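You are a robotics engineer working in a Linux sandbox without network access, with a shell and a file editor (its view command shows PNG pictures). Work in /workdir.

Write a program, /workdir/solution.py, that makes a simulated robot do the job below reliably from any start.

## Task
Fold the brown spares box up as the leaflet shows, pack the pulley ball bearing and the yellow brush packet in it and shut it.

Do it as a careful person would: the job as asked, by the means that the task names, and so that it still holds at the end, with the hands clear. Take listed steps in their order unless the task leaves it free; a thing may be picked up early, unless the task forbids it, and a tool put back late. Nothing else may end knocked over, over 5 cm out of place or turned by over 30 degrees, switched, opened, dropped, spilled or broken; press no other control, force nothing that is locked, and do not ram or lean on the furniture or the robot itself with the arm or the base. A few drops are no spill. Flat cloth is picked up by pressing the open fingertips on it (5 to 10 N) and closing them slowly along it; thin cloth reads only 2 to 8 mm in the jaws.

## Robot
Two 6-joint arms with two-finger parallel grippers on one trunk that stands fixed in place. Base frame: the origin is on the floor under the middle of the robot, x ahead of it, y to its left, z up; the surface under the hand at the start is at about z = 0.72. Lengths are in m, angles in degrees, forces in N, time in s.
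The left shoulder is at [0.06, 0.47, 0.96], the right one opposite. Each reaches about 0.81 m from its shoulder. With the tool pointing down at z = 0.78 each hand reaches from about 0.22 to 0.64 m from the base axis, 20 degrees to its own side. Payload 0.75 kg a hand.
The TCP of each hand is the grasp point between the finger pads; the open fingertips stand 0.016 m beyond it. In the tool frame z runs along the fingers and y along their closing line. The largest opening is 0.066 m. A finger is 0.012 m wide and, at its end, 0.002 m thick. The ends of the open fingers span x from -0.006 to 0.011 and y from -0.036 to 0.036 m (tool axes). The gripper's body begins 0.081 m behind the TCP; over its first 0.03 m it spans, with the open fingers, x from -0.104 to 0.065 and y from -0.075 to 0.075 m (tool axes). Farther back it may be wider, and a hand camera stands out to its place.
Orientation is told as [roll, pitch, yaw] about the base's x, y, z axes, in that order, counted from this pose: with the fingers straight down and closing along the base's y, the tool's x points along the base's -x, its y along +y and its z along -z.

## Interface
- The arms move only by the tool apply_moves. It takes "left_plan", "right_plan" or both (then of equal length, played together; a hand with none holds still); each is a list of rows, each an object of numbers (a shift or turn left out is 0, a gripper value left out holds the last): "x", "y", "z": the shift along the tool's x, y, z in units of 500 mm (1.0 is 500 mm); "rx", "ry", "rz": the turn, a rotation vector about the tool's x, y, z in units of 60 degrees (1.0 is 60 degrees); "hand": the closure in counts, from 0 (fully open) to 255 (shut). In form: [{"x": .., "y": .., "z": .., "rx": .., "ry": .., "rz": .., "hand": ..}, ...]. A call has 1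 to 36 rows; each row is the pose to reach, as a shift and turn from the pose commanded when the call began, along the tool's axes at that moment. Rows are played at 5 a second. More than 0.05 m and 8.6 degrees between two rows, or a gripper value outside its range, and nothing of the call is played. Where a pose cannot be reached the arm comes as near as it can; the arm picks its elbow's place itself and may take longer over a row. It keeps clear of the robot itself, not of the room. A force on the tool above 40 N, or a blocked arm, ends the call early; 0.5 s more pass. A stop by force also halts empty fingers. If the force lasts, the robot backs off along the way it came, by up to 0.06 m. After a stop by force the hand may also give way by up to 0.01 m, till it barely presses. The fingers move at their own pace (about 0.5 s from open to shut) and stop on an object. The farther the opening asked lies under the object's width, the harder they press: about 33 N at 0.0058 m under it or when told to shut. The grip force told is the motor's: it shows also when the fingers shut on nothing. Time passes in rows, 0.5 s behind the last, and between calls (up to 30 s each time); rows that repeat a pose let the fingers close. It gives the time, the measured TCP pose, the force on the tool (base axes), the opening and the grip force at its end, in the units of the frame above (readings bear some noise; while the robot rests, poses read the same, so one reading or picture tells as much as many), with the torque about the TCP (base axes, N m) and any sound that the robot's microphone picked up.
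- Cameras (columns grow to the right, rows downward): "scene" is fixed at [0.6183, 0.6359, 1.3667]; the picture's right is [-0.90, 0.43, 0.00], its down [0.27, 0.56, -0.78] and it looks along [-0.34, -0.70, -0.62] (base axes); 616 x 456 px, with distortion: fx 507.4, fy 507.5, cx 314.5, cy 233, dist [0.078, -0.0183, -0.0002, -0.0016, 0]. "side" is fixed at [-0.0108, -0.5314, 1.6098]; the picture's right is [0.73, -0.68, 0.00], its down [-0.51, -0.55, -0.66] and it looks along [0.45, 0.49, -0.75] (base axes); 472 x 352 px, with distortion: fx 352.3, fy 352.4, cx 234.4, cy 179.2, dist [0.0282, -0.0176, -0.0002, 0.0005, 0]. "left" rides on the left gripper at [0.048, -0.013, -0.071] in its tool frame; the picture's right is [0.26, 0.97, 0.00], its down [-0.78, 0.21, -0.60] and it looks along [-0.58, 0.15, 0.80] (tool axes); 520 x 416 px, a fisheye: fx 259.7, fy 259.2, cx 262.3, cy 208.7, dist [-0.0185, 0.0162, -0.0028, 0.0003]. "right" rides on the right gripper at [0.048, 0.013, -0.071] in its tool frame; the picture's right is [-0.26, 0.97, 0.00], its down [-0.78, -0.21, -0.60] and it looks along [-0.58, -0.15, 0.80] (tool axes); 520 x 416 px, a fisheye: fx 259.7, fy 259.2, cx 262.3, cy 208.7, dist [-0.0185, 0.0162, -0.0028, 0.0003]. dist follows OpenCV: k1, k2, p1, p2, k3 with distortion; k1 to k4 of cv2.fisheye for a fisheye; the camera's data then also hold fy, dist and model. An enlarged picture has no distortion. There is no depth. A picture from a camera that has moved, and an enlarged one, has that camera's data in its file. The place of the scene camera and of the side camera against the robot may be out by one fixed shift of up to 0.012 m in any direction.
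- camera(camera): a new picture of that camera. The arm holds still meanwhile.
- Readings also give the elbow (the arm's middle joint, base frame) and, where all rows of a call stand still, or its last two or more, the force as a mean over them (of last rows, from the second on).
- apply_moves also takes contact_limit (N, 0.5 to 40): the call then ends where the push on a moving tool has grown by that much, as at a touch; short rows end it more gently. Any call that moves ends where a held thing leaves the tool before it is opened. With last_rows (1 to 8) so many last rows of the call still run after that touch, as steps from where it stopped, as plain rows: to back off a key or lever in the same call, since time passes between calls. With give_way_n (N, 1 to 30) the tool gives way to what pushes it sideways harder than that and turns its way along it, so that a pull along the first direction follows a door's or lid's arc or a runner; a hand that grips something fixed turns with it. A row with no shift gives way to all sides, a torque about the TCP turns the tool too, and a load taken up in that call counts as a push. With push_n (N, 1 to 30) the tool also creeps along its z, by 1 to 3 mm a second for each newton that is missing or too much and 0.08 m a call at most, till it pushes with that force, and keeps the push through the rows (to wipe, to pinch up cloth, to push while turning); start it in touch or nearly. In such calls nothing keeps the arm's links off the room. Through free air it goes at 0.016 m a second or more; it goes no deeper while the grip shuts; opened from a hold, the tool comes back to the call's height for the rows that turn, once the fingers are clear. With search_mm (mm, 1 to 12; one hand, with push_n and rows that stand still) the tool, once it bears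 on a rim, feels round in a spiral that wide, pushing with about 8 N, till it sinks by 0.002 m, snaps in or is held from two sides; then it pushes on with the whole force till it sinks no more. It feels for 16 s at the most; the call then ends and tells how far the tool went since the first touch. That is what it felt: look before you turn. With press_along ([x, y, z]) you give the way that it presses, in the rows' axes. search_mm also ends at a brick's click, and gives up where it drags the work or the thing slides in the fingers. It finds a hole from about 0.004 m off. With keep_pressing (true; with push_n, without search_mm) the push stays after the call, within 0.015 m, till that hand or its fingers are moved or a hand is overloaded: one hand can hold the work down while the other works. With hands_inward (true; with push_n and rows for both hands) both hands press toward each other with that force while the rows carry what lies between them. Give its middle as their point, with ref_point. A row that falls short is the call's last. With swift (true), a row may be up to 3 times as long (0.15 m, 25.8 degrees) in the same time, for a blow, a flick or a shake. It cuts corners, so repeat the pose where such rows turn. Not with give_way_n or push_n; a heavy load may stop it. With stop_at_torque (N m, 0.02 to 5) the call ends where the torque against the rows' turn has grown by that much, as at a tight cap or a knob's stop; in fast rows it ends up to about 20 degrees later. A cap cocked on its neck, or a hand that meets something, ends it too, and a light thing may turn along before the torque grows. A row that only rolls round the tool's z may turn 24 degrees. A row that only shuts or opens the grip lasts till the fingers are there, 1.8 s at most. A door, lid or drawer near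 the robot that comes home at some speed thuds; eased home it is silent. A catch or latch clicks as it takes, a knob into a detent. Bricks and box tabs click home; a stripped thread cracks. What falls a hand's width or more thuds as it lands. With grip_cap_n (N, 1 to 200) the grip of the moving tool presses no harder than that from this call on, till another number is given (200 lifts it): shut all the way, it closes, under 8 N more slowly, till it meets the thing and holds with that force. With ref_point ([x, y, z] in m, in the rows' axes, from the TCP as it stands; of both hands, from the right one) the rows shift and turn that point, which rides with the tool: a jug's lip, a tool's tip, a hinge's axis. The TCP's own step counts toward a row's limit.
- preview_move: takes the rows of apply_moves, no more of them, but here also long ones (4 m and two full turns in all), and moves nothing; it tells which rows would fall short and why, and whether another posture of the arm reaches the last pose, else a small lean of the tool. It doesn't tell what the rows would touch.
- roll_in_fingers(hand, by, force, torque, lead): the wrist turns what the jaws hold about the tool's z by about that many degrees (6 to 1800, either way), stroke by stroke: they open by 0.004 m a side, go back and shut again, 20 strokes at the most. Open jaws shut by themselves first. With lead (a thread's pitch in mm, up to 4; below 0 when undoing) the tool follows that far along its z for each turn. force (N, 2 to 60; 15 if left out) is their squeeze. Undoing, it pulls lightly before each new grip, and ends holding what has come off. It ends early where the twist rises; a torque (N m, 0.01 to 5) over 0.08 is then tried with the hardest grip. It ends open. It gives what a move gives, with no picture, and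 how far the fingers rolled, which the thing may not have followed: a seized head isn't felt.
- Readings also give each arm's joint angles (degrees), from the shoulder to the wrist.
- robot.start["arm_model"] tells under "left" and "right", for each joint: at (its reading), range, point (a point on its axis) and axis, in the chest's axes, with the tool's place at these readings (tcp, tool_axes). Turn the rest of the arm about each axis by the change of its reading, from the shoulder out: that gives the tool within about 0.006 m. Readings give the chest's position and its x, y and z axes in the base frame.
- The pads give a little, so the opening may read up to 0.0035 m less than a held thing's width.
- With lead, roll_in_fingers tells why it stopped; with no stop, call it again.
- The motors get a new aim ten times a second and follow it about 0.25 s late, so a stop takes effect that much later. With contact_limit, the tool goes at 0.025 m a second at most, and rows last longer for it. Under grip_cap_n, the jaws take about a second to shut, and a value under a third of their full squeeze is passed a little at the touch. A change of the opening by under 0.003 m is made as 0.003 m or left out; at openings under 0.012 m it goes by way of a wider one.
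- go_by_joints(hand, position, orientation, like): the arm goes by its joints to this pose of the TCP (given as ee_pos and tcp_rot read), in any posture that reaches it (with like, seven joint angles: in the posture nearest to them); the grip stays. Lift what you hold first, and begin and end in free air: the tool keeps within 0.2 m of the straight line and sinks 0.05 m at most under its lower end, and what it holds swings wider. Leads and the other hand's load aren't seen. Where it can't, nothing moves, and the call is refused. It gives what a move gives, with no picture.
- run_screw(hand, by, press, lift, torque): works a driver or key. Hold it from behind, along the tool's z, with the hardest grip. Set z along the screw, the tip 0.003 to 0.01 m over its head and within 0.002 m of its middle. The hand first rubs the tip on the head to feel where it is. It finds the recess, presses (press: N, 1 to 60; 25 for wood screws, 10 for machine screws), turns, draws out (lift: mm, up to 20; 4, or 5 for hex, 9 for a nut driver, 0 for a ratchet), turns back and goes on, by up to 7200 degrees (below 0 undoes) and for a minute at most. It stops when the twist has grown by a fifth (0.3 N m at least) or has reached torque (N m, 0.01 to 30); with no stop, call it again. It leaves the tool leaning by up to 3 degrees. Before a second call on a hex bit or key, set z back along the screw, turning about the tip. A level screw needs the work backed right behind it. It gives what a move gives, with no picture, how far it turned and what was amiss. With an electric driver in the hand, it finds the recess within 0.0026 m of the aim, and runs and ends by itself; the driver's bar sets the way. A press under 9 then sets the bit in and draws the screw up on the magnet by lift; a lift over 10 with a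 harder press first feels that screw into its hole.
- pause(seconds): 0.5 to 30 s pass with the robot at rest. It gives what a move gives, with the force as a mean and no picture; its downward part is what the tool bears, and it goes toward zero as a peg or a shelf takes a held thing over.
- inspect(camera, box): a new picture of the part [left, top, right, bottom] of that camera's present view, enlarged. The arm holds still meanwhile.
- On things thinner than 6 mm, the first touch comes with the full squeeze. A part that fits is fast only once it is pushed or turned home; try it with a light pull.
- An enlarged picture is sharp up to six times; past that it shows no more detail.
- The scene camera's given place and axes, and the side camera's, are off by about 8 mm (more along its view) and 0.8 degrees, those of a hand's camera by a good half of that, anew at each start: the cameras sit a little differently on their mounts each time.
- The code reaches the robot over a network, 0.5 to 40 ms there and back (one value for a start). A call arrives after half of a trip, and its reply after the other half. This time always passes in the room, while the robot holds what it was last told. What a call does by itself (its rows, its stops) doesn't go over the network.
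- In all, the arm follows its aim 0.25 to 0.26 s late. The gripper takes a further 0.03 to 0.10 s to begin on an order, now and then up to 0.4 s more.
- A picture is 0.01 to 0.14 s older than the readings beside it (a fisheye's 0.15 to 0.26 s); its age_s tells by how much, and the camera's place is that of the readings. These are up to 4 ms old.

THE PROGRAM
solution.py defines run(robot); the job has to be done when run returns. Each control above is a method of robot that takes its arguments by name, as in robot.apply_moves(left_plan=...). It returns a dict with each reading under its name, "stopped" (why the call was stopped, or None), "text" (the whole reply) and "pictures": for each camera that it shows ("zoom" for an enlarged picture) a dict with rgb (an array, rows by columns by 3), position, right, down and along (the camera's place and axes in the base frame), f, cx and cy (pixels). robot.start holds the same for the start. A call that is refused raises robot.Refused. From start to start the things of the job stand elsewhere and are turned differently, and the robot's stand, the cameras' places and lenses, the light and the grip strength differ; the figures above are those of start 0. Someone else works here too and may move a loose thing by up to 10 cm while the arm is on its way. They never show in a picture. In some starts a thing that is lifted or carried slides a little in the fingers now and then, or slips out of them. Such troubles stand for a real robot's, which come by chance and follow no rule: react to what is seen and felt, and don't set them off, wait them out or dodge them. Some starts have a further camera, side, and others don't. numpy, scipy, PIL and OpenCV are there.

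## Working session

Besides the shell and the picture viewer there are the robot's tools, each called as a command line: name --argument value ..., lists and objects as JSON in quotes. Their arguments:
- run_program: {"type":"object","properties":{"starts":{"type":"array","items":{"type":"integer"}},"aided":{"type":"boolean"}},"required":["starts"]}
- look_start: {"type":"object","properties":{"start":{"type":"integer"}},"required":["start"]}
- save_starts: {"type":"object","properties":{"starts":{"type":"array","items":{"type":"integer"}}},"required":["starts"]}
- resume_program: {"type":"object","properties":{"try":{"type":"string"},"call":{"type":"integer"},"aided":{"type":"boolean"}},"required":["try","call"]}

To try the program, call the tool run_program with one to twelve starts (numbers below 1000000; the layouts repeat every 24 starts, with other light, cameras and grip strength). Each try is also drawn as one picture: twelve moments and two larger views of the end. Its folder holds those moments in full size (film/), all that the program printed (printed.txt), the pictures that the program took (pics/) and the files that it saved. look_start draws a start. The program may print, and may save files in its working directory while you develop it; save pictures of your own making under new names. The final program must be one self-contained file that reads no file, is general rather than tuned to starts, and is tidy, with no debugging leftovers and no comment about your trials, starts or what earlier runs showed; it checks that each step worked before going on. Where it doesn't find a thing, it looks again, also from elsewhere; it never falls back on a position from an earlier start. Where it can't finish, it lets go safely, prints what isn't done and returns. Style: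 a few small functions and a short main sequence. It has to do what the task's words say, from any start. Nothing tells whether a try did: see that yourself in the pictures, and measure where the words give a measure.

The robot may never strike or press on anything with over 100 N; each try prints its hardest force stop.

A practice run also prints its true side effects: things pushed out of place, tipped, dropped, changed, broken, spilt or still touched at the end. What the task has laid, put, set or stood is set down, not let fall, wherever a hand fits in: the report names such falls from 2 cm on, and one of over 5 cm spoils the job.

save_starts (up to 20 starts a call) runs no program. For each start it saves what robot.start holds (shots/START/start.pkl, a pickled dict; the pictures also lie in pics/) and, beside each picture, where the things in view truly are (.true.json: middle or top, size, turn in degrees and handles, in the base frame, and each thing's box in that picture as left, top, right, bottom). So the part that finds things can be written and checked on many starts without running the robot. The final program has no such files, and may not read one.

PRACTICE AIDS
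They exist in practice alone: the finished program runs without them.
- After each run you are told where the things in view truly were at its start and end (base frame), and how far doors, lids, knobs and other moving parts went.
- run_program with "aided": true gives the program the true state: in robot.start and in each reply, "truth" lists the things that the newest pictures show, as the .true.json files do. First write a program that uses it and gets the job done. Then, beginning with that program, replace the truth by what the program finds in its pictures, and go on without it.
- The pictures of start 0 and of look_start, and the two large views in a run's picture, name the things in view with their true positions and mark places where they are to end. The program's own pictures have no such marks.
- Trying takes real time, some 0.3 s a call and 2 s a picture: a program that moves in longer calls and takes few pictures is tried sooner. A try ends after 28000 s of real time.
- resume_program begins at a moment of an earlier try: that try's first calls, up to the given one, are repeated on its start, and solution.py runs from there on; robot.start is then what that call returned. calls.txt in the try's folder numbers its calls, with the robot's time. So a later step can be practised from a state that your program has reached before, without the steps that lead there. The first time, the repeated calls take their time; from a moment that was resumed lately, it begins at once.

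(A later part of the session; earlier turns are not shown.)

View /tmp/m.png

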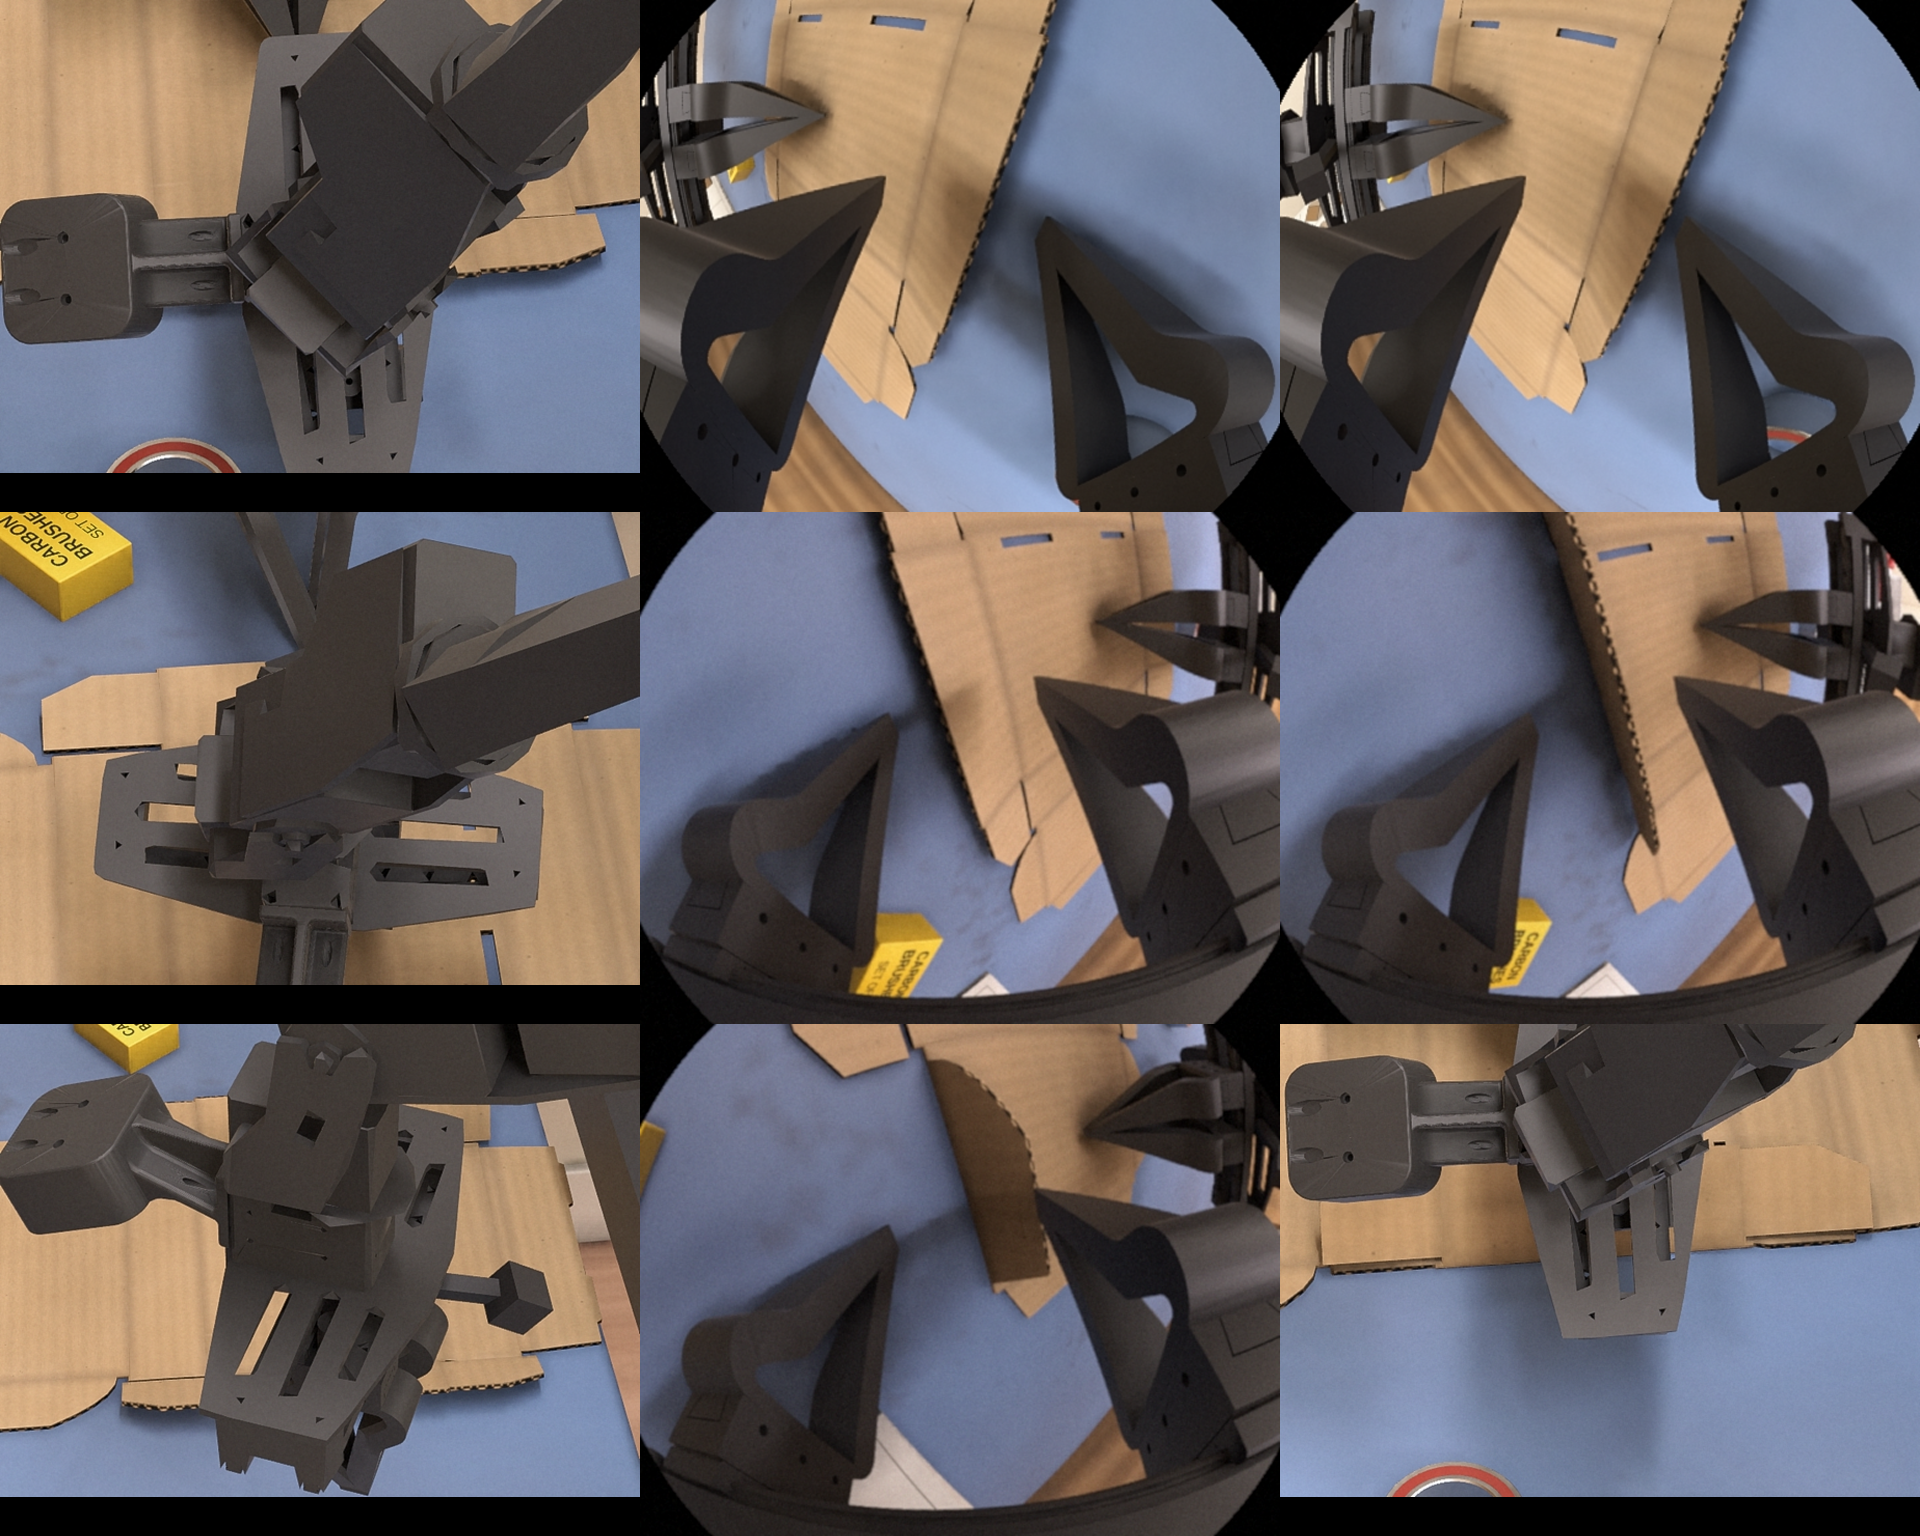

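```bash
cd /workdir && ls -la . src dev runs
```

```text
.:
total 80
drwxr-xr-x  9 agent agent  4096 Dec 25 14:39 .
drwxr-xr-x 22 root  root   4096 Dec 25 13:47 ..
-rwxr-xr-x  1 agent agent   595 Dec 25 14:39 build.sh
drwxr-xr-x  2 agent agent  4096 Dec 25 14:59 dev
-rw-r--r--  1 agent agent   693 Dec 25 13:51 mont.py
drwxr-xr-x  2 agent agent  4096 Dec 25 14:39 old
drwxr-xr-x  2 agent agent  4096 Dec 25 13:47 pics
drwxr-xr-x 17 agent agent  4096 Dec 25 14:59 runs
drwxr-xr-x 26 agent agent  4096 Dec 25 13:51 shots
-rw-r--r--  1 agent agent 29788 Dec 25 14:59 solution.py
drwxr-xr-x  2 agent agent  4096 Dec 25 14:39 src
drwxr-xr-x  3 agent agent  4096 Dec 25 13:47 start0

dev:
total 408
drwxr-xr-x 2 agent agent   4096 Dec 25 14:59 .
drwxr-xr-x 9 agent agent   4096 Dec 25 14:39 ..
-rw-r--r-- 1 agent agent  89781 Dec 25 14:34 all.pkl
-rw-r--r-- 1 agent agent  15668 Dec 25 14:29 cal.pkl
-rw-r--r-- 1 agent agent   1709 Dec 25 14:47 clear.py
-rw-r--r-- 1 agent agent    980 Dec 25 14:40 common.py
-rw-r--r-- 1 agent agent   4212 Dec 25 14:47 dbg.py
-rw-r--r-- 1 agent agent    628 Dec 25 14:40 e4.py
-rw-r--r-- 1 agent agent   2733 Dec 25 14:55 e5.py
-rw-r--r-- 1 agent agent   2617 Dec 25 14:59 e6.py
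-rw-r--r-- 1 agent agent   1651 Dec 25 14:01 kin0.pkl
-rw-r--r-- 1 agent agent   1471 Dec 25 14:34 layouts.py
-rw-r--r-- 1 agent agent 260605 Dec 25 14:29 obs5.pkl
-rw-r--r-- 1 agent agent   1208 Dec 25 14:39 off.py

runs:
total 68
drwxr-xr-x 17 agent agent 4096 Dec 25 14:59 .
drwxr-xr-x  9 agent agent 4096 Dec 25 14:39 ..
drwxr-xr-x  4 agent agent 4096 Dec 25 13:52 003_start1
drwxr-xr-x  4 agent agent 4096 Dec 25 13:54 004_start1
drwxr-xr-x  4 agent agent 4096 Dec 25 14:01 005_start3
drwxr-xr-x  4 agent agent 4096 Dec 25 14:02 006_start16
drwxr-xr-x  4 agent agent 4096 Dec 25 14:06 007_start10
drwxr-xr-x  4 agent agent 4096 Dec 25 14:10 008_start19
drwxr-xr-x  4 agent agent 4096 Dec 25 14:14 009_start19
drwxr-xr-x  4 agent agent 4096 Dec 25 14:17 010_start2
drwxr-xr-x  4 agent agent 4096 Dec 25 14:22 011_start19
drwxr-xr-x  4 agent agent 4096 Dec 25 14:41 012_start3
drwxr-xr-x  4 agent agent 4096 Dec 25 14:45 013_start3
drwxr-xr-x  4 agent agent 4096 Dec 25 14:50 014_start3
drwxr-xr-x  4 agent agent 4096 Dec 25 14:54 015_start3
drwxr-xr-x  4 agent agent 4096 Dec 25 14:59 016_start3
drwxr-xr-x  4 agent agent 4096 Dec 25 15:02 017_start3

src:
total 36
drwxr-xr-x 2 agent agent  4096 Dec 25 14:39 .
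drwxr-xr-x 9 agent agent  4096 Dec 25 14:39 ..
-rw-r--r-- 1 agent agent  2174 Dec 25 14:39 a_geom.py
-rw-r--r-- 1 agent agent  9241 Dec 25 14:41 b_arm.py
-rw-r--r-- 1 agent agent 10145 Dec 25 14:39 c_vision.py
```

```bash
cd /workdir && cat src/a_geom.py src/b_arm.py
```

```text
"""Fold the spares box as the leaflet shows, pack the bearing and the packet, shut the lid.

Lengths are in mm, angles in degrees, forces in N; poses are 4x4 matrices.
The box frame has its origin on the table under the middle of the floor panel,
x towards the lid and y to the left.
"""
import cv2
import numpy as np
from scipy.ndimage import gaussian_filter1d, maximum_filter1d
from scipy.optimize import least_squares
from scipy.spatial.transform import Rotation

X, Y, Z = np.eye(3)
DOWN = np.diag([-1.0, 1.0, -1.0])
TABLE = 720.0


class Trouble(Exception):
    """A step did not go as planned."""


# ---------------------------------------------------------------- geometry

def unit(v):
    return np.asarray(v, float) / np.linalg.norm(v)


def rot(axis, angle=1.0):
    return cv2.Rodrigues(np.asarray(axis, float) * np.radians(angle))[0]


def rotvec(R):
    return np.degrees(Rotation.from_matrix(R).as_rotvec())


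def pose(position=(0, 0, 0), R=np.eye(3)):
    T = np.eye(4)
    T[:3, :3], T[:3, 3] = R, position
    return T


def inv(T):
    return pose(-T[:3, :3].T @ T[:3, 3], T[:3, :3].T)


def apply(T, points):
    return np.asarray(points, float) @ T[:3, :3].T + T[:3, 3]


def about(point, axis, angle):
    R = rot(axis, angle)
    return pose(point - R @ point, R)


def nudged(T, d):
    """T shifted by d[:3] and turned about its own origin by the rotation vector d[3:]."""
    return pose(T[:3, 3] + d[:3], rot(d[3:]) @ T[:3, :3])


def gap(A, B):
    """The nudge that takes A to B."""
    return np.r_[B[:3, 3] - A[:3, 3], rotvec(B[:3, :3] @ A[:3, :3].T)]


def on_table(x, y, heading):
    return pose([x, y, TABLE], rot(Z, heading))


def from_axes(position_m, axes):
    U, _, V = np.linalg.svd(np.array(axes).T)
    return pose(1000 * np.array(position_m), U @ V)


def leaning(towards, tilt, spin=0):
    """Tool orientation with the hand leaning by tilt towards a heading.

    With spin 0 or 180 the jaws close along that heading, with 90 or -90 across it."""
    return rot(Z, towards) @ rot(Y, tilt) @ rot(Z, spin - 90) @ DOWN


def arc(radius, angle):
    return radius * np.cos(np.radians(angle)), radius * np.sin(np.radians(angle))


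# ---------------------------------------------------------------- arms

JOINTS = [0, 1, 3, 4, 5, 6]                           # the third reading is a dummy
STIFFNESS = np.array([45, 265, 227, 50, 90, 10.0])    # N m / rad
FRICTION = np.array([0.1, 0.7, 0.42, 0.15, 0.22, 0.18])  # lag of a moving joint, degrees
SAG = np.array([0, 2.3, 1.85, 0, 0, 0]) / 1000        # degrees per mm of lever to the wrist
WIDE = 66.0
FINGERTIP = np.array([2.0, 0, 16])
NO_FORCE = np.zeros(3)


class Arm:
    """One arm: its kinematics, its calibration and what it was last told."""

    def __init__(self, start, name):
        model = start["arm_model"][name]
        chest = from_axes(start["chest position"], start["chest axes"])
        self.name = name
        self.zero = np.array(model["at"])[JOINTS]
        self.limits = np.array(model["range"])[JOINTS].T
        self.points = apply(chest, 1000 * np.array(model["point"])[JOINTS])
        self.axes = [chest[:3, :3] @ unit(model["axis"][j]) for j in JOINTS]
        self.tool = chest @ from_axes(model["tcp"], model["tool_axes"])
        self.offset = np.zeros(6)      # true joint angles less their readings
        self.mount = np.eye(4)         # true camera pose in the frame of the reported one
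        self.read(start)
        self.camera = inv(self.reported) @ camera_pose(start["pictures"][name])
        self.reset(self.reported)

    def chain(self, q):
        """Tool pose, and point and axis of each joint, at the angles q."""
        T, points, axes = np.eye(4), [], []
        for point, axis, turn in zip(self.points, self.axes, q - self.zero):
            points.append(apply(T, point))
            axes.append(T[:3, :3] @ axis)
            T = T @ about(point, axis, turn)
        return T @ self.tool, np.array(points), np.array(axes)

    def forward(self, q):
        return self.chain(np.asarray(q, float))[0]

    def solve(self, T, q):
        """Joint angles for the pose T, found from the guess q, and the miss in mm."""
        weight = np.array([1, 1, 1, 3.5, 3.5, 3.5])
        for _ in range(50):
            F, points, axes = self.chain(q)
            miss = gap(F, T) * weight
            if np.linalg.norm(miss) < 0.02:
                break
            J = np.c_[np.radians(np.cross(axes, F[:3, 3] - points)), axes] * weight
            step = np.linalg.solve(J @ J.T + 0.003 * np.eye(6), J @ miss)
            q = np.clip(q + step * min(1, 20 / np.abs(step).max()), *self.limits)
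        return q, np.linalg.norm(miss)

    def posture(self, T):
        """The least twisted joint angles that reach T, or None."""
        found = [self.solve(T, np.array([50.0, 35, 85, roll, pitch, spin]))
                 for roll, pitch in ((0, 45), (80, 45), (-80, 45), (0, -45)) for spin in (-90, 90)]
        found = [q for q, miss in found if miss < 0.5]
        return min(found, key=lambda q: 1.3 * abs(q[3]) + 0.3 * abs(q[5]) + 60 * (q[4] < 0), default=None)

    def read(self, reply):
        R = Rotation.from_euler("xyz", reply[self.name + "_tcp_rot"], degrees=True).as_matrix()
        self.reported = pose(1000 * np.array(reply[self.name + "_ee_pos"]), R @ DOWN)
        self.angles = np.array(reply[self.name + "_joint angles"])[JOINTS]
        self.opening = 1000 * reply[self.name + "_opening"]

    @property
    def pose(self):
        """Where the tool truly is."""
        return self.forward(self.angles + self.offset)

    def reset(self, sent):
        """Start planning afresh from the readings; sent is the pose that the motors hold."""
        self.sent, self.goal_q, self.goal = sent, self.angles + self.offset, self.pose
        self.drift, self.bias, self.force, self.jaws = np.zeros(6), np.zeros(6), NO_FORCE, self.opening

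    def command(self, q, force):
        """The pose to send so that the soft joints come to q while the fingertips exert force."""
        self.drift = np.clip(self.drift + (q - self.goal_q) / 0.12, -1, 1)
        self.goal_q, self.force = q, force
        self.goal, points, axes = self.chain(q)
        torque = np.cross(axes, apply(self.goal, FINGERTIP) - points) @ force / 1000
        sag = SAG * (np.cross(axes, points[4] - points) @ -Z)
        give = np.degrees(torque / STIFFNESS) + FRICTION * self.drift - sag
        return self.forward(q - self.offset + self.bias + give)

    def line(self, targets, force=NO_FORCE, step=20, turn=6, least=1):
        """Commands for straight moves through the targets, with the force ramped over the first."""
        commands = []
        for target in np.reshape(targets, (-1, 4, 4)):
            begin, force_before = self.goal, self.force
            d = gap(begin, target)
            n = int(max(least, np.ceil(np.linalg.norm(d[:3]) / step), np.ceil(np.linalg.norm(d[3:]) / turn)))
            for share in np.arange(1, n + 1) / n:
                q, miss = self.solve(nudged(begin, d * share), self.goal_q)
                if miss > 4:
                    raise Trouble(f"the {self.name} arm cannot reach {target[:3, 3].round()}")
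                commands.append(self.command(q, force_before + (force - force_before) * share))
        return commands

    def swing(self, q):
        """Commands for a move through free air, straight in the joints."""
        if q is None:
            raise Trouble(f"the {self.name} arm cannot reach its place")
        self.bias = np.zeros(6)
        begin, share = self.goal_q, np.linspace(0, 1, 9)
        path = [self.forward(begin + (q - begin) * s) for s in share]
        steps = np.array([gap(a, b) for a, b in zip(path, path[1:])]).reshape(-1, 2, 3)
        n = int(1 + max(8 * (np.linalg.norm(steps, axis=2) / [30, 6.5]).max(), np.abs(q - begin).max() / 10))
        return [self.command(begin + (q - begin) * (i + 1) / n, NO_FORCE) for i in range(n)]


class Hands:
    """The two arms and the calls that move them."""

    def __init__(self, robot):
        self.robot = robot
        self.left, self.right = self.arms = Arm(robot.start, "left"), Arm(robot.start, "right")

    def take(self, reply):
        for arm in self.arms:
            arm.read(reply)
        return reply

    def jump(self, arm, q):
        """Go to the joint angles q with the robot's own planner; this also fixes the commanded pose."""
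        T = arm.forward(q - arm.offset)
        rpy = Rotation.from_matrix(T[:3, :3] @ DOWN).as_euler("xyz", degrees=True)
        self.take(self.robot.go_by_joints(hand=arm.name, position=(T[:3, 3] / 1000).tolist(),
                                          orientation=rpy.tolist(), like=np.insert(q, 2, 0).tolist()))
        arm.reset(T)

    def play(self, commands, **options):
        """Play lists of commanded poses, given per arm, together."""
        length = max(map(len, commands.values()))
        for first in range(0, length, 36):
            plans, ends = {}, {}
            for arm, poses in commands.items():
                part = [poses[min(i, len(poses) - 1)] for i in range(first, min(first + 36, length))]
                steps = [gap(np.eye(4), inv(arm.sent) @ T) / [500, 500, 500, 60, 60, 60] for T in part]
                closure = float(np.clip(255 * (1 - arm.jaws / WIDE), 0, 255))
                plans[arm.name + "_plan"] = [dict(zip(("x", "y", "z", "rx", "ry", "rz"), s.tolist()), hand=closure)
                                             for s in steps]
                ends[arm] = part[-1]
            reply = self.take(self.robot.apply_moves(**plans, **options))
            for arm in commands:
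                arm.sent = ends[arm]
            if reply["stopped"]:
                for arm in commands:
                    arm.reset(arm.reported)
                raise Trouble(reply["stopped"])
        return reply

    def move(self, arm, targets, force=NO_FORCE, **pace):
        return self.play({arm: arm.line(targets, np.asarray(force, float), **pace)})

    def grip(self, arm, opening, cap=200):
        arm.jaws = opening
        self.play({arm: [arm.sent] * 4}, grip_cap_n=cap)
        return arm.opening

    def settle(self, arm, within=0.8, tries=3):
        """Take out what is left of the gap between a free hand and its goal."""
        for _ in range(tries):
            if np.linalg.norm(apply(arm.goal, FINGERTIP) - apply(arm.pose, FINGERTIP)) < within:
                break
            error = arm.goal_q - arm.angles - arm.offset
            error[np.abs(error) < 0.07] = 0
            turning = error * arm.drift < 0
            arm.bias += np.where(turning, 0, 0.8 * error)
            arm.drift = np.where(turning, np.sign(error), arm.drift)
            self.play({arm: [arm.command(arm.goal_q, arm.force)] * 2})

    def picture(self, arm):
        """A picture from the hand's camera and the true pose of that camera."""
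        self.take(self.robot.pause(seconds=0.5))
        picture = self.robot.camera(camera=arm.name)["pictures"][arm.name]
        q = arm.solve(camera_pose(picture) @ inv(arm.camera), arm.angles)[0]
        return dict(picture, q=q, pose=arm.forward(q + arm.offset) @ arm.camera @ arm.mount)


def fingertip_at(point, R, finger=0, opening=0):
    """Tool pose that puts a fingertip at point; finger is +1 or -1 for one jaw, 0 for the middle."""
    return pose(point - R @ (FINGERTIP + finger * opening / 2 * Y), R)
```

```bash
cd /workdir && cat src/c_vision.py dev/dbg.py dev/common.py build.sh
```

```text
# ---------------------------------------------------------------- the blank

HALF = 1.5   # half the card's thickness, and the height of the creases


def panel_table():
    """name: (parent, a point on the crease, crease axis, convex outline when flat)."""
    def across(u0, v0, u1, v1):
        return [(u0, v0), (u0, -v0), (u1, -v1), (u1, v1)]

    panels = {
        "floor": (None, (0, 0), X, across(-61.5, 81.5, 61.5, 81.5)),
        "front": ("floor", (-61.5, 0), Y, across(-100.6, 82.9, -61.5, 82.9)),
        "rim": ("front", (-100.6, 0), Y, across(-107.4, 79, -100.6, 79)),
        "inner": ("rim", (-107.4, 0), Y, across(-144, 75.8, -107.4, 78.6)),
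        "back": ("floor", (61.5, 0), -Y, across(61.5, 81.5, 100.6, 81.5)),
        "lid": ("back", (100.6, 0), -Y, across(100.6, 78.2, 213.5, 78.2)),
        "flap": ("lid", (213.5, 0), -Y, across(213.5, 72.7, 244.5, 60.8))}
    for s, side in ((1, "left "), (-1, "right ")):
        for name, parent, (u, v), axis, outline in (
                ("side", "floor", (0, 81.5), s * X, [(-58.5, 120.6), (-58.5, 81.5), (58.5, 81.5), (58.5, 120.6)]),
                ("front ear", side + "side", (-58.2, 0), Y,
                 [(-108.2, 108.4), (-108.2, 84.8), (-58.2, 84.8), (-58.2, 118.7), (-88.1, 118.7)]),
                ("back ear", side + "side", (58.2, 0), -Y,
                 [(58.2, 119), (58.2, 85.3), (104.2, 85.3), (104.2, 109), (84.3, 119)]),
                ("wing", "lid", (0, 77), s * X, [(106.6, 77), (207, 77), (194.9, 108.6), (140.8, 108.6),
                                                 (128.7, 102.3), (118.7, 95.7), (111.8, 89.4), (107.8, 83.5)]),
                ("tab", "inner", (0, 0), Y, [(-146.8, 60.3), (-146.8, 29.5), (-144, 27.5), (-144, 62.1)])):
            panels[side + name] = (parent, (u, s * v), axis, [(a, s * b) for a, b in outline[::s]])
    return panels


PANELS = panel_table()


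def panel_frames(angles):
    """Pose of every panel in the box frame, for crease angles given by name."""
    frames = {None: np.eye(4)}
    for name, (parent, point, axis, _) in PANELS.items():
        angle = angles.get(name, 0)
        frames[name] = frames[parent] @ about(np.array([*point, HALF]), axis, angle) if angle else frames[parent]
    return np.array([frames[name] for name in PANELS])


def outlines():
    """Points along the outlines (panel, place, direction, outward normal) and each panel's half planes."""
    samples, planes = [], []
    for index, (_, _, _, outline) in enumerate(PANELS.values()):
        corners = np.array(outline)
        edges = np.roll(corners, -1, 0) - corners
        lengths = np.linalg.norm(edges, axis=1)
        along = edges / lengths[:, None]
        outward = np.c_[along[:, 1], -along[:, 0]]
        planes.append((outward, (outward * corners).sum(1)))
        for corner, edge, count, a, o in zip(corners, edges, (lengths / 5).astype(int), along, outward):
            samples += [[index, *(corner + edge * (k + 0.5) / count), HALF, *a, 0, *o, 0] for k in range(count)]
    samples = np.array(samples)
    return samples[:, 0].astype(int), samples[:, 1:4], samples[:, 4:7], samples[:, 7:], planes


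OWNER, SPOTS, ALONG, OUTWARD, PLANES = outlines()


def placed(frames, points):
    return np.einsum("nij,nj->ni", frames[:, :3, :3], points) + frames[:, :3, 3]


def first_hit(frames, eye, points, grow=0.0):
    """The share of the way from eye to each point at which the ray first meets card (inf if never)."""
    share = np.full(len(points), np.inf)
    for frame, (normals, limits) in zip(frames, PLANES):
        local = inv(frame)
        origin = apply(local, eye)
        rays = apply(local, points) - origin
        t = (HALF + np.sign(origin[2] - HALF) * HALF - origin[2]) / (rays[:, 2] + 1e-9)
        inside = ((origin[:2] + t[:, None] * rays[:, :2]) @ normals.T <= limits + grow).all(1)
        share = np.where(inside & (t > 0), np.minimum(share, t), share)
    return share


# ---------------------------------------------------------------- pictures

def camera_pose(picture):
    return from_axes(picture["position"], [picture["right"], picture["down"], picture["along"]])


def project(picture, camera, points):
    """Pixels of points in a hand camera's fisheye picture."""
    p = apply(inv(camera), points)
    radius = np.hypot(p[..., 0], p[..., 1]) + 1e-9
    theta = np.arctan2(radius, p[..., 2])
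    scale = theta * np.polyval([*picture["dist"][::-1], 1], theta ** 2) / radius
    return p[..., :2] * scale[..., None] * [picture["f"], picture["fy"]] + [picture["cx"], picture["cy"]]


def sample(image, pixels):
    return cv2.remap(image, pixels[..., 0].astype("f4"), pixels[..., 1].astype("f4"), cv2.INTER_LINEAR)


def cardness(rgb):
    """An image that is bright on card and about zero on the blue table, lit or shaded."""
    red, blue = rgb[..., 0].astype("f4"), rgb[..., 2].astype("f4")
    table = (blue > 1.15 * red) & (blue > 50)
    return red - (np.median(red[table] / blue[table]) if table.sum() > 200 else 0.7) * blue


def find_edges(picture, camera, angles, reach):
    """Match outline points to edges in the picture: their panels, places, pixel normals and pixels."""
    all_frames = panel_frames(angles)
    frames, eye, spots = all_frames[OWNER], camera[:3, 3], SPOTS.copy()
    view = eye - placed(frames, spots)
    distance = np.linalg.norm(view, axis=1)
    facing = (view * frames[:, :3, 2]).sum(1) / distance
    spots[:, 2] += np.sign(facing) * HALF
    points = placed(frames, spots)
    pixels = project(picture, camera, points)
    tangent = project(picture, camera, placed(frames, spots + 0.1 * ALONG)) - pixels
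    normal = np.c_[-tangent[:, 1], tangent[:, 0]] / np.linalg.norm(tangent, axis=1)[:, None]
    per_mm = ((project(picture, camera, placed(frames, spots + OUTWARD)) - pixels) * normal).sum(1)
    normal *= np.sign(per_mm)[:, None]
    ok = (np.abs(facing) > 0.15) & (pixels > 6).all(1) & (pixels < np.array(picture["rgb"].shape[1::-1]) - 6).all(1)
    ok &= first_hit(all_frames, eye, points, 1) > 1 - 4 / distance
    for px in (1.5, 5):
        beyond = spots + OUTWARD * np.minimum(px / (np.abs(per_mm) + 1e-6), 15)[:, None]
        ok &= np.isinf(first_hit(all_frames, eye, placed(frames, beyond)))
    owner, spots, pixels, normal = OWNER[ok], spots[ok], pixels[ok], normal[ok]
    if not ok.any():
        return owner, spots, normal, pixels
    s = np.arange(-reach - 8, reach + 8.1, 0.5)
    lines = pixels[:, None] + normal[:, None] * s[:, None]
    if "card" not in picture:
        picture["card"] = cardness(picture["rgb"])
    card, rgb = sample(picture["card"], lines), sample(picture["rgb"].astype("f4"), lines)
    slope = -gaussian_filter1d(card, 1.6, axis=1, order=1)
    blue = (rgb[..., 2] > 1.08 * rgb[..., 0]) & (rgb[..., 2] > 35)
    inside, outside = np.roll(card, 5, 1), np.roll(card, -5, 1)
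    good = (inside > 20) & (outside < 0.4 * inside) & np.roll(maximum_filter1d(blue, 9, axis=1), -9, 1)
    good &= (np.abs(s) <= reach) & (slope == maximum_filter1d(slope, 3, axis=1)) & (slope > 0.05 * inside)
    score = np.where(good, slope / np.maximum(inside, 20) / (1 + np.abs(s) / reach), 0)
    rows, best = np.arange(len(score)), np.clip(score.argmax(1), 1, len(s) - 2)
    a, b, c = (slope[rows, best + k] for k in (-1, 0, 1))
    shift = s[best] + 0.25 * (a - c) / np.minimum(a - 2 * b + c, -1e-6)
    ok = score[rows, best] > 0
    return owner[ok], spots[ok], normal[ok], (pixels + normal * shift[:, None])[ok]


def fit(picture, box, angles, loose={}, box_doubt=(3, 2), camera_doubt=(0.6, 0.2), reaches=(12, 7, 4)):
    """Fit the box's place, the camera's pose and the loose creases (name: doubt) to a picture."""
    doubt = np.r_[np.repeat(box_doubt, (2, 1)), np.repeat(camera_doubt, 3), list(loose.values())]

    def state(x):
        d = x * doubt
        moved = nudged(box, np.r_[d[:2], 0, 0, 0, d[2]])
        changed = {name: angles.get(name, 0) + turn for name, turn in zip(loose, d[9:])}
        return moved, inv(moved) @ nudged(picture["pose"], d[3:9]), {**angles, **changed}

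    def misses(x):
        _, camera, now = state(x)
        return ((project(picture, camera, placed(panel_frames(now)[owner], spots)) - pixels) * normal).sum(1)

    x = np.zeros(len(doubt))
    for reach in reaches:
        owner, spots, normal, pixels = find_edges(picture, *state(x)[1:], reach)
        for scale in reach / np.array([3, 4.5, 6, 7.5]):
            miss = misses(x)
            J = np.array([(misses(x + 1e-3 * e) - miss) / 1e-3 for e in np.eye(len(x))])
            weight = 1 / (1 + (miss / scale) ** 2) ** 2 / (4 * scale ** 2 + 1)
            knowledge = (J * weight) @ J.T + np.eye(len(x))
            x = x - np.linalg.solve(knowledge, J @ (weight * miss) + x)
    good = np.abs(misses(x)) < 1
    moved, camera, now = state(x)
    left = np.sqrt(np.diag(np.linalg.inv(knowledge))) * doubt
    return dict(box=moved, camera=camera, angles=now, doubt=dict(zip(loose, left[9:])), box_doubt=left[:3],
                points=placed(panel_frames(now)[owner], spots)[good], owner=owner[good], normal=normal[good],
                pixels=pixels[good])


def calibrate(arms, shots, box):
    """Find joint offsets, camera mounts and the box's place from (arm, picture, fit) of the flat blank."""
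    doubt = np.r_[np.tile([1, 1, 1, 2.5, 2.5, 2.5, 4, 4, 4, 0.6, 0.6, 0.6], 2), 30, 30, 10]

    def install(x):
        d = x * doubt
        for arm, part in zip(arms, (d[:12], d[12:24])):
            arm.offset, arm.mount = part[:6], nudged(np.eye(4), part[6:])
        return nudged(box, np.r_[d[24:26], 0, 0, 0, d[26]])

    def misses(x):
        into_box = inv(install(x))
        for arm, picture, found in shots:
            camera = into_box @ arm.forward(picture["q"] + arm.offset) @ arm.camera @ arm.mount
            yield ((project(picture, camera, found["points"]) - found["pixels"]) * found["normal"]).sum(1)

    x = least_squares(lambda x: np.concatenate([m * 4 / np.sqrt(len(m)) for m in misses(x)] + [x]),
                      np.zeros(len(doubt)), method="lm", xtol=1e-3, ftol=1e-3).x
    spread = [np.sqrt(np.mean(m ** 2)) for m in misses(x)]
    return install(x), spread


import pickle, json, time, contextlib, traceback
np.set_printoptions(suppress=True,linewidth=200)
TRUTHNAME={'front':'front wall','rim':'wall top','inner':'inner wall','back':'back wall','lid':'lid','flap':'lid flap'}
for w in('left ','right '): TRUTHNAME.update({w+'side':w+'side',w+'front ear':w+'front ear',w+'back ear':w+'back ear',w+'wing':w+'lid wing'})
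def short(n): return ''.join(w[0] for w in n.split()).upper() if ' ' in n else n
def anyproject(p,T,P):
    if p.get('model')=='fisheye': return project(p,T,P)
    c=apply(inv(T),P); z=np.maximum(c[...,2],1); x,y=c[...,0]/z,c[...,1]/z
    if 'dist' in p:
        k1,k2,p1,p2,k3=p['dist']; r2=np.minimum(x*x+y*y,2); g=1+k1*r2+k2*r2**2+k3*r2**3
        x,y = x*g+2*p1*x*y+p2*(r2+2*x*x), y*g+p1*(r2+2*y*y)+2*p2*x*y
    return np.stack([p['f']*x+p['cx'], p.get('fy',p['f'])*y+p['cy']],-1)
def truth_box(tr):
    b=tr['brown spares box']; return on_table(b['centre'][0]*1000,b['centre'][1]*1000,b['yaw']+90),{n:tr[t]['now'] for n,t in TRUTHNAME.items() if t in tr}
def xyh(B): return np.r_[B[:2,3],rotvec(B[:3,:3])[2]].round(1)
class Spy:
    """wraps the robot: keeps truth, pictures and a call count"""
    def __init__(s,robot):
        s.r=robot; s.start=robot.start; s.Refused=robot.Refused; s.truth={}; s.pics=[]; s.n=0; s.log=[]; s.hands=None; s.note(robot.start,'start',{}); s.marks={}
    def note(s,r,name,kw):
        for t in r.get('truth',[]): s.truth[t['name'].replace('brown spares box ','')]=t
        s.last=r if 'left_ee_pos' in r else s.last
        s.log.append(dict({k:v for k,v in r.items() if k not in('pictures','truth')},call=name,plan={a.name:(a.goal_q-a.offset,a.drift.copy(),a.bias.copy(),np.array(a.force)) for a in s.hands.arms} if s.hands else None))
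        for k in r:
            if 'sound' in k or 'short' in k or 'hear' in k or 'micro' in k or (k=='stopped' and r[k]): print('  * call',s.n,k,r[k])
        if name in('camera','inspect'):
            for c,p in r['pictures'].items():
                d=dict(p,cam=kw['camera'],n=s.n,truth=dict(s.truth),zoom=name=='inspect')
                if s.hands:
                    d['tool']={a.name:a.pose for a in s.hands.arms}; d['opening']={a.name:a.opening for a in s.hands.arms}
                    for a in s.hands.arms:
                        if a.name==kw['camera'] and name=='camera':
                            d['q']=a.solve(camera_pose(p)@inv(a.camera),a.angles)[0]; d['pose']=a.forward(d['q']+a.offset)@a.camera@a.mount
                s.pics.append(d)
    def __getattr__(s,name):
        def call(**kw):
            r=getattr(s.r,name)(**kw); s.n+=1; s.note(r,name,kw); return r
        return call
    def zoom(s,cam,P,size):
        p=s.start['pictures'].get(cam) or s.first['pictures'].get(cam)
        if p is None: return
        T=camera_pose(p); c=anyproject(p,T,P); w=size*p['f']/np.linalg.norm(P-T[:3,3])/2; H,W=p['rgb'].shape[:2]; h=w*H/W
        c=np.clip(c,[w,h],[W-w,H-h]); s.inspect(camera=cam,box=[int(v) for v in(c[0]-w,c[1]-h,c[0]+w,c[1]+h)])
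    def angles(s): return ' '.join('%s=%.0f'%(short(n),a) for n,a in truth_box(s.truth)[1].items() if abs(a)>=0.5) if s.truth else ''
    def state(s,arm,tag='',B=None):
        R=np.eye(3) if B is None else B[:3,:3]
        e=R.T@(apply(arm.pose,FINGERTIP)-apply(arm.goal,FINGERTIP)); t=s.truth.get('brown spares box')
        print('#%d'%s.n,tag,arm.name[0],'err',e.round(1),'F',(R.T@s.last[arm.name+'_force']).round(0),'op %.1f'%arm.opening,s.angles(),'box',(xyh(truth_box(s.truth)[0]),t['tilt']) if t else '')
    def mark(s,name,**extra):
        s.marks[name]=pickle.dumps(dict(arms=[a.__dict__ for a in s.hands.arms],truth=s.truth,n=s.n,**extra)); print('MARK',name,'call',s.n)
def resume(robot,run,name):
    """state of an earlier run at a mark; use with resume_program"""
    import glob
    d=pickle.load(open(glob.glob('/workdir/runs/%03d_*'%run)[0]+'/data.pkl','rb')); m=pickle.loads(d['marks'][name])
    h=Hands.__new__(Hands); h.robot=robot; h.arms=[]
    for a in m['arms']:
        arm=Arm.__new__(Arm); arm.__dict__.update(a); h.arms.append(arm)
    h.left,h.right=h.arms; robot.hands=h; robot.first=d['start']; robot.truth={**m['truth'],**robot.truth}; robot.n=m['n']
    return h,m
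PARK=np.array([25,-5,110,0,75,0.])
VIEWS=np.array([[47,23,111,59,20,-99],[58,57,45,-28,64,-103],[44,54,49,49,87,9],[40,20,106,22,76,30],[43,23,114,69,32,91],[62,55,45,-26,78,124],[67,31,97,-67,45,16]],float)
def setup(robot):
    h=robot.hands=Hands(robot)
    for a in h.arms: h.jump(a,PARK)
    box=truth_box(robot.truth)[0]; shots=[]
    for a in h.arms:
        for q in VIEWS:
            h.play({a:a.swing(q)}); p=h.picture(a)
            f=fit(p,box,{},box_doubt=(.1,.1),camera_doubt=(12,4),reaches=(30,20,12,7,4,2.5))
            if len(f['points'])>40: shots.append((a,p,f))
        h.play({a:a.swing(PARK)})
    box,spread=calibrate(h.arms,shots,truth_box(robot.truth)[0])
    print([len(f['points']) for _,_,f in shots],np.round(spread,1),xyh(box),xyh(truth_box(robot.truth)[0]))
    for a in h.arms:
        print(a.offset.round(2),gap(np.eye(4),a.mount).round(1)); a.goal_q=a.goal_q+a.offset; a.goal=a.forward(a.goal_q)
    robot.mark('cal',box=box)
    return h,box
#!/bin/bash
# usage: build.sh exp.py  (experiment build: src/[a-y]* + dev/dbg.py + exp)
cd /workdir; cat src/[a-y]*.py dev/dbg.py "$@" > solution.py
cat >> solution.py <<'F'
def run(robot):
    with open('log.txt','w') as f, contextlib.redirect_stdout(f):
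        spy=Spy(robot); spy.first=robot.start; t0=time.time()
        try: main(spy)
        except Exception: traceback.print_exc(file=f)
        print('calls',spy.n,'real',round(time.time()-t0),'cpu',round(time.process_time()))
        pickle.dump(dict(log=spy.log,pics=spy.pics,start=spy.first,marks=spy.marks),open('data.pkl','wb'))
F
```

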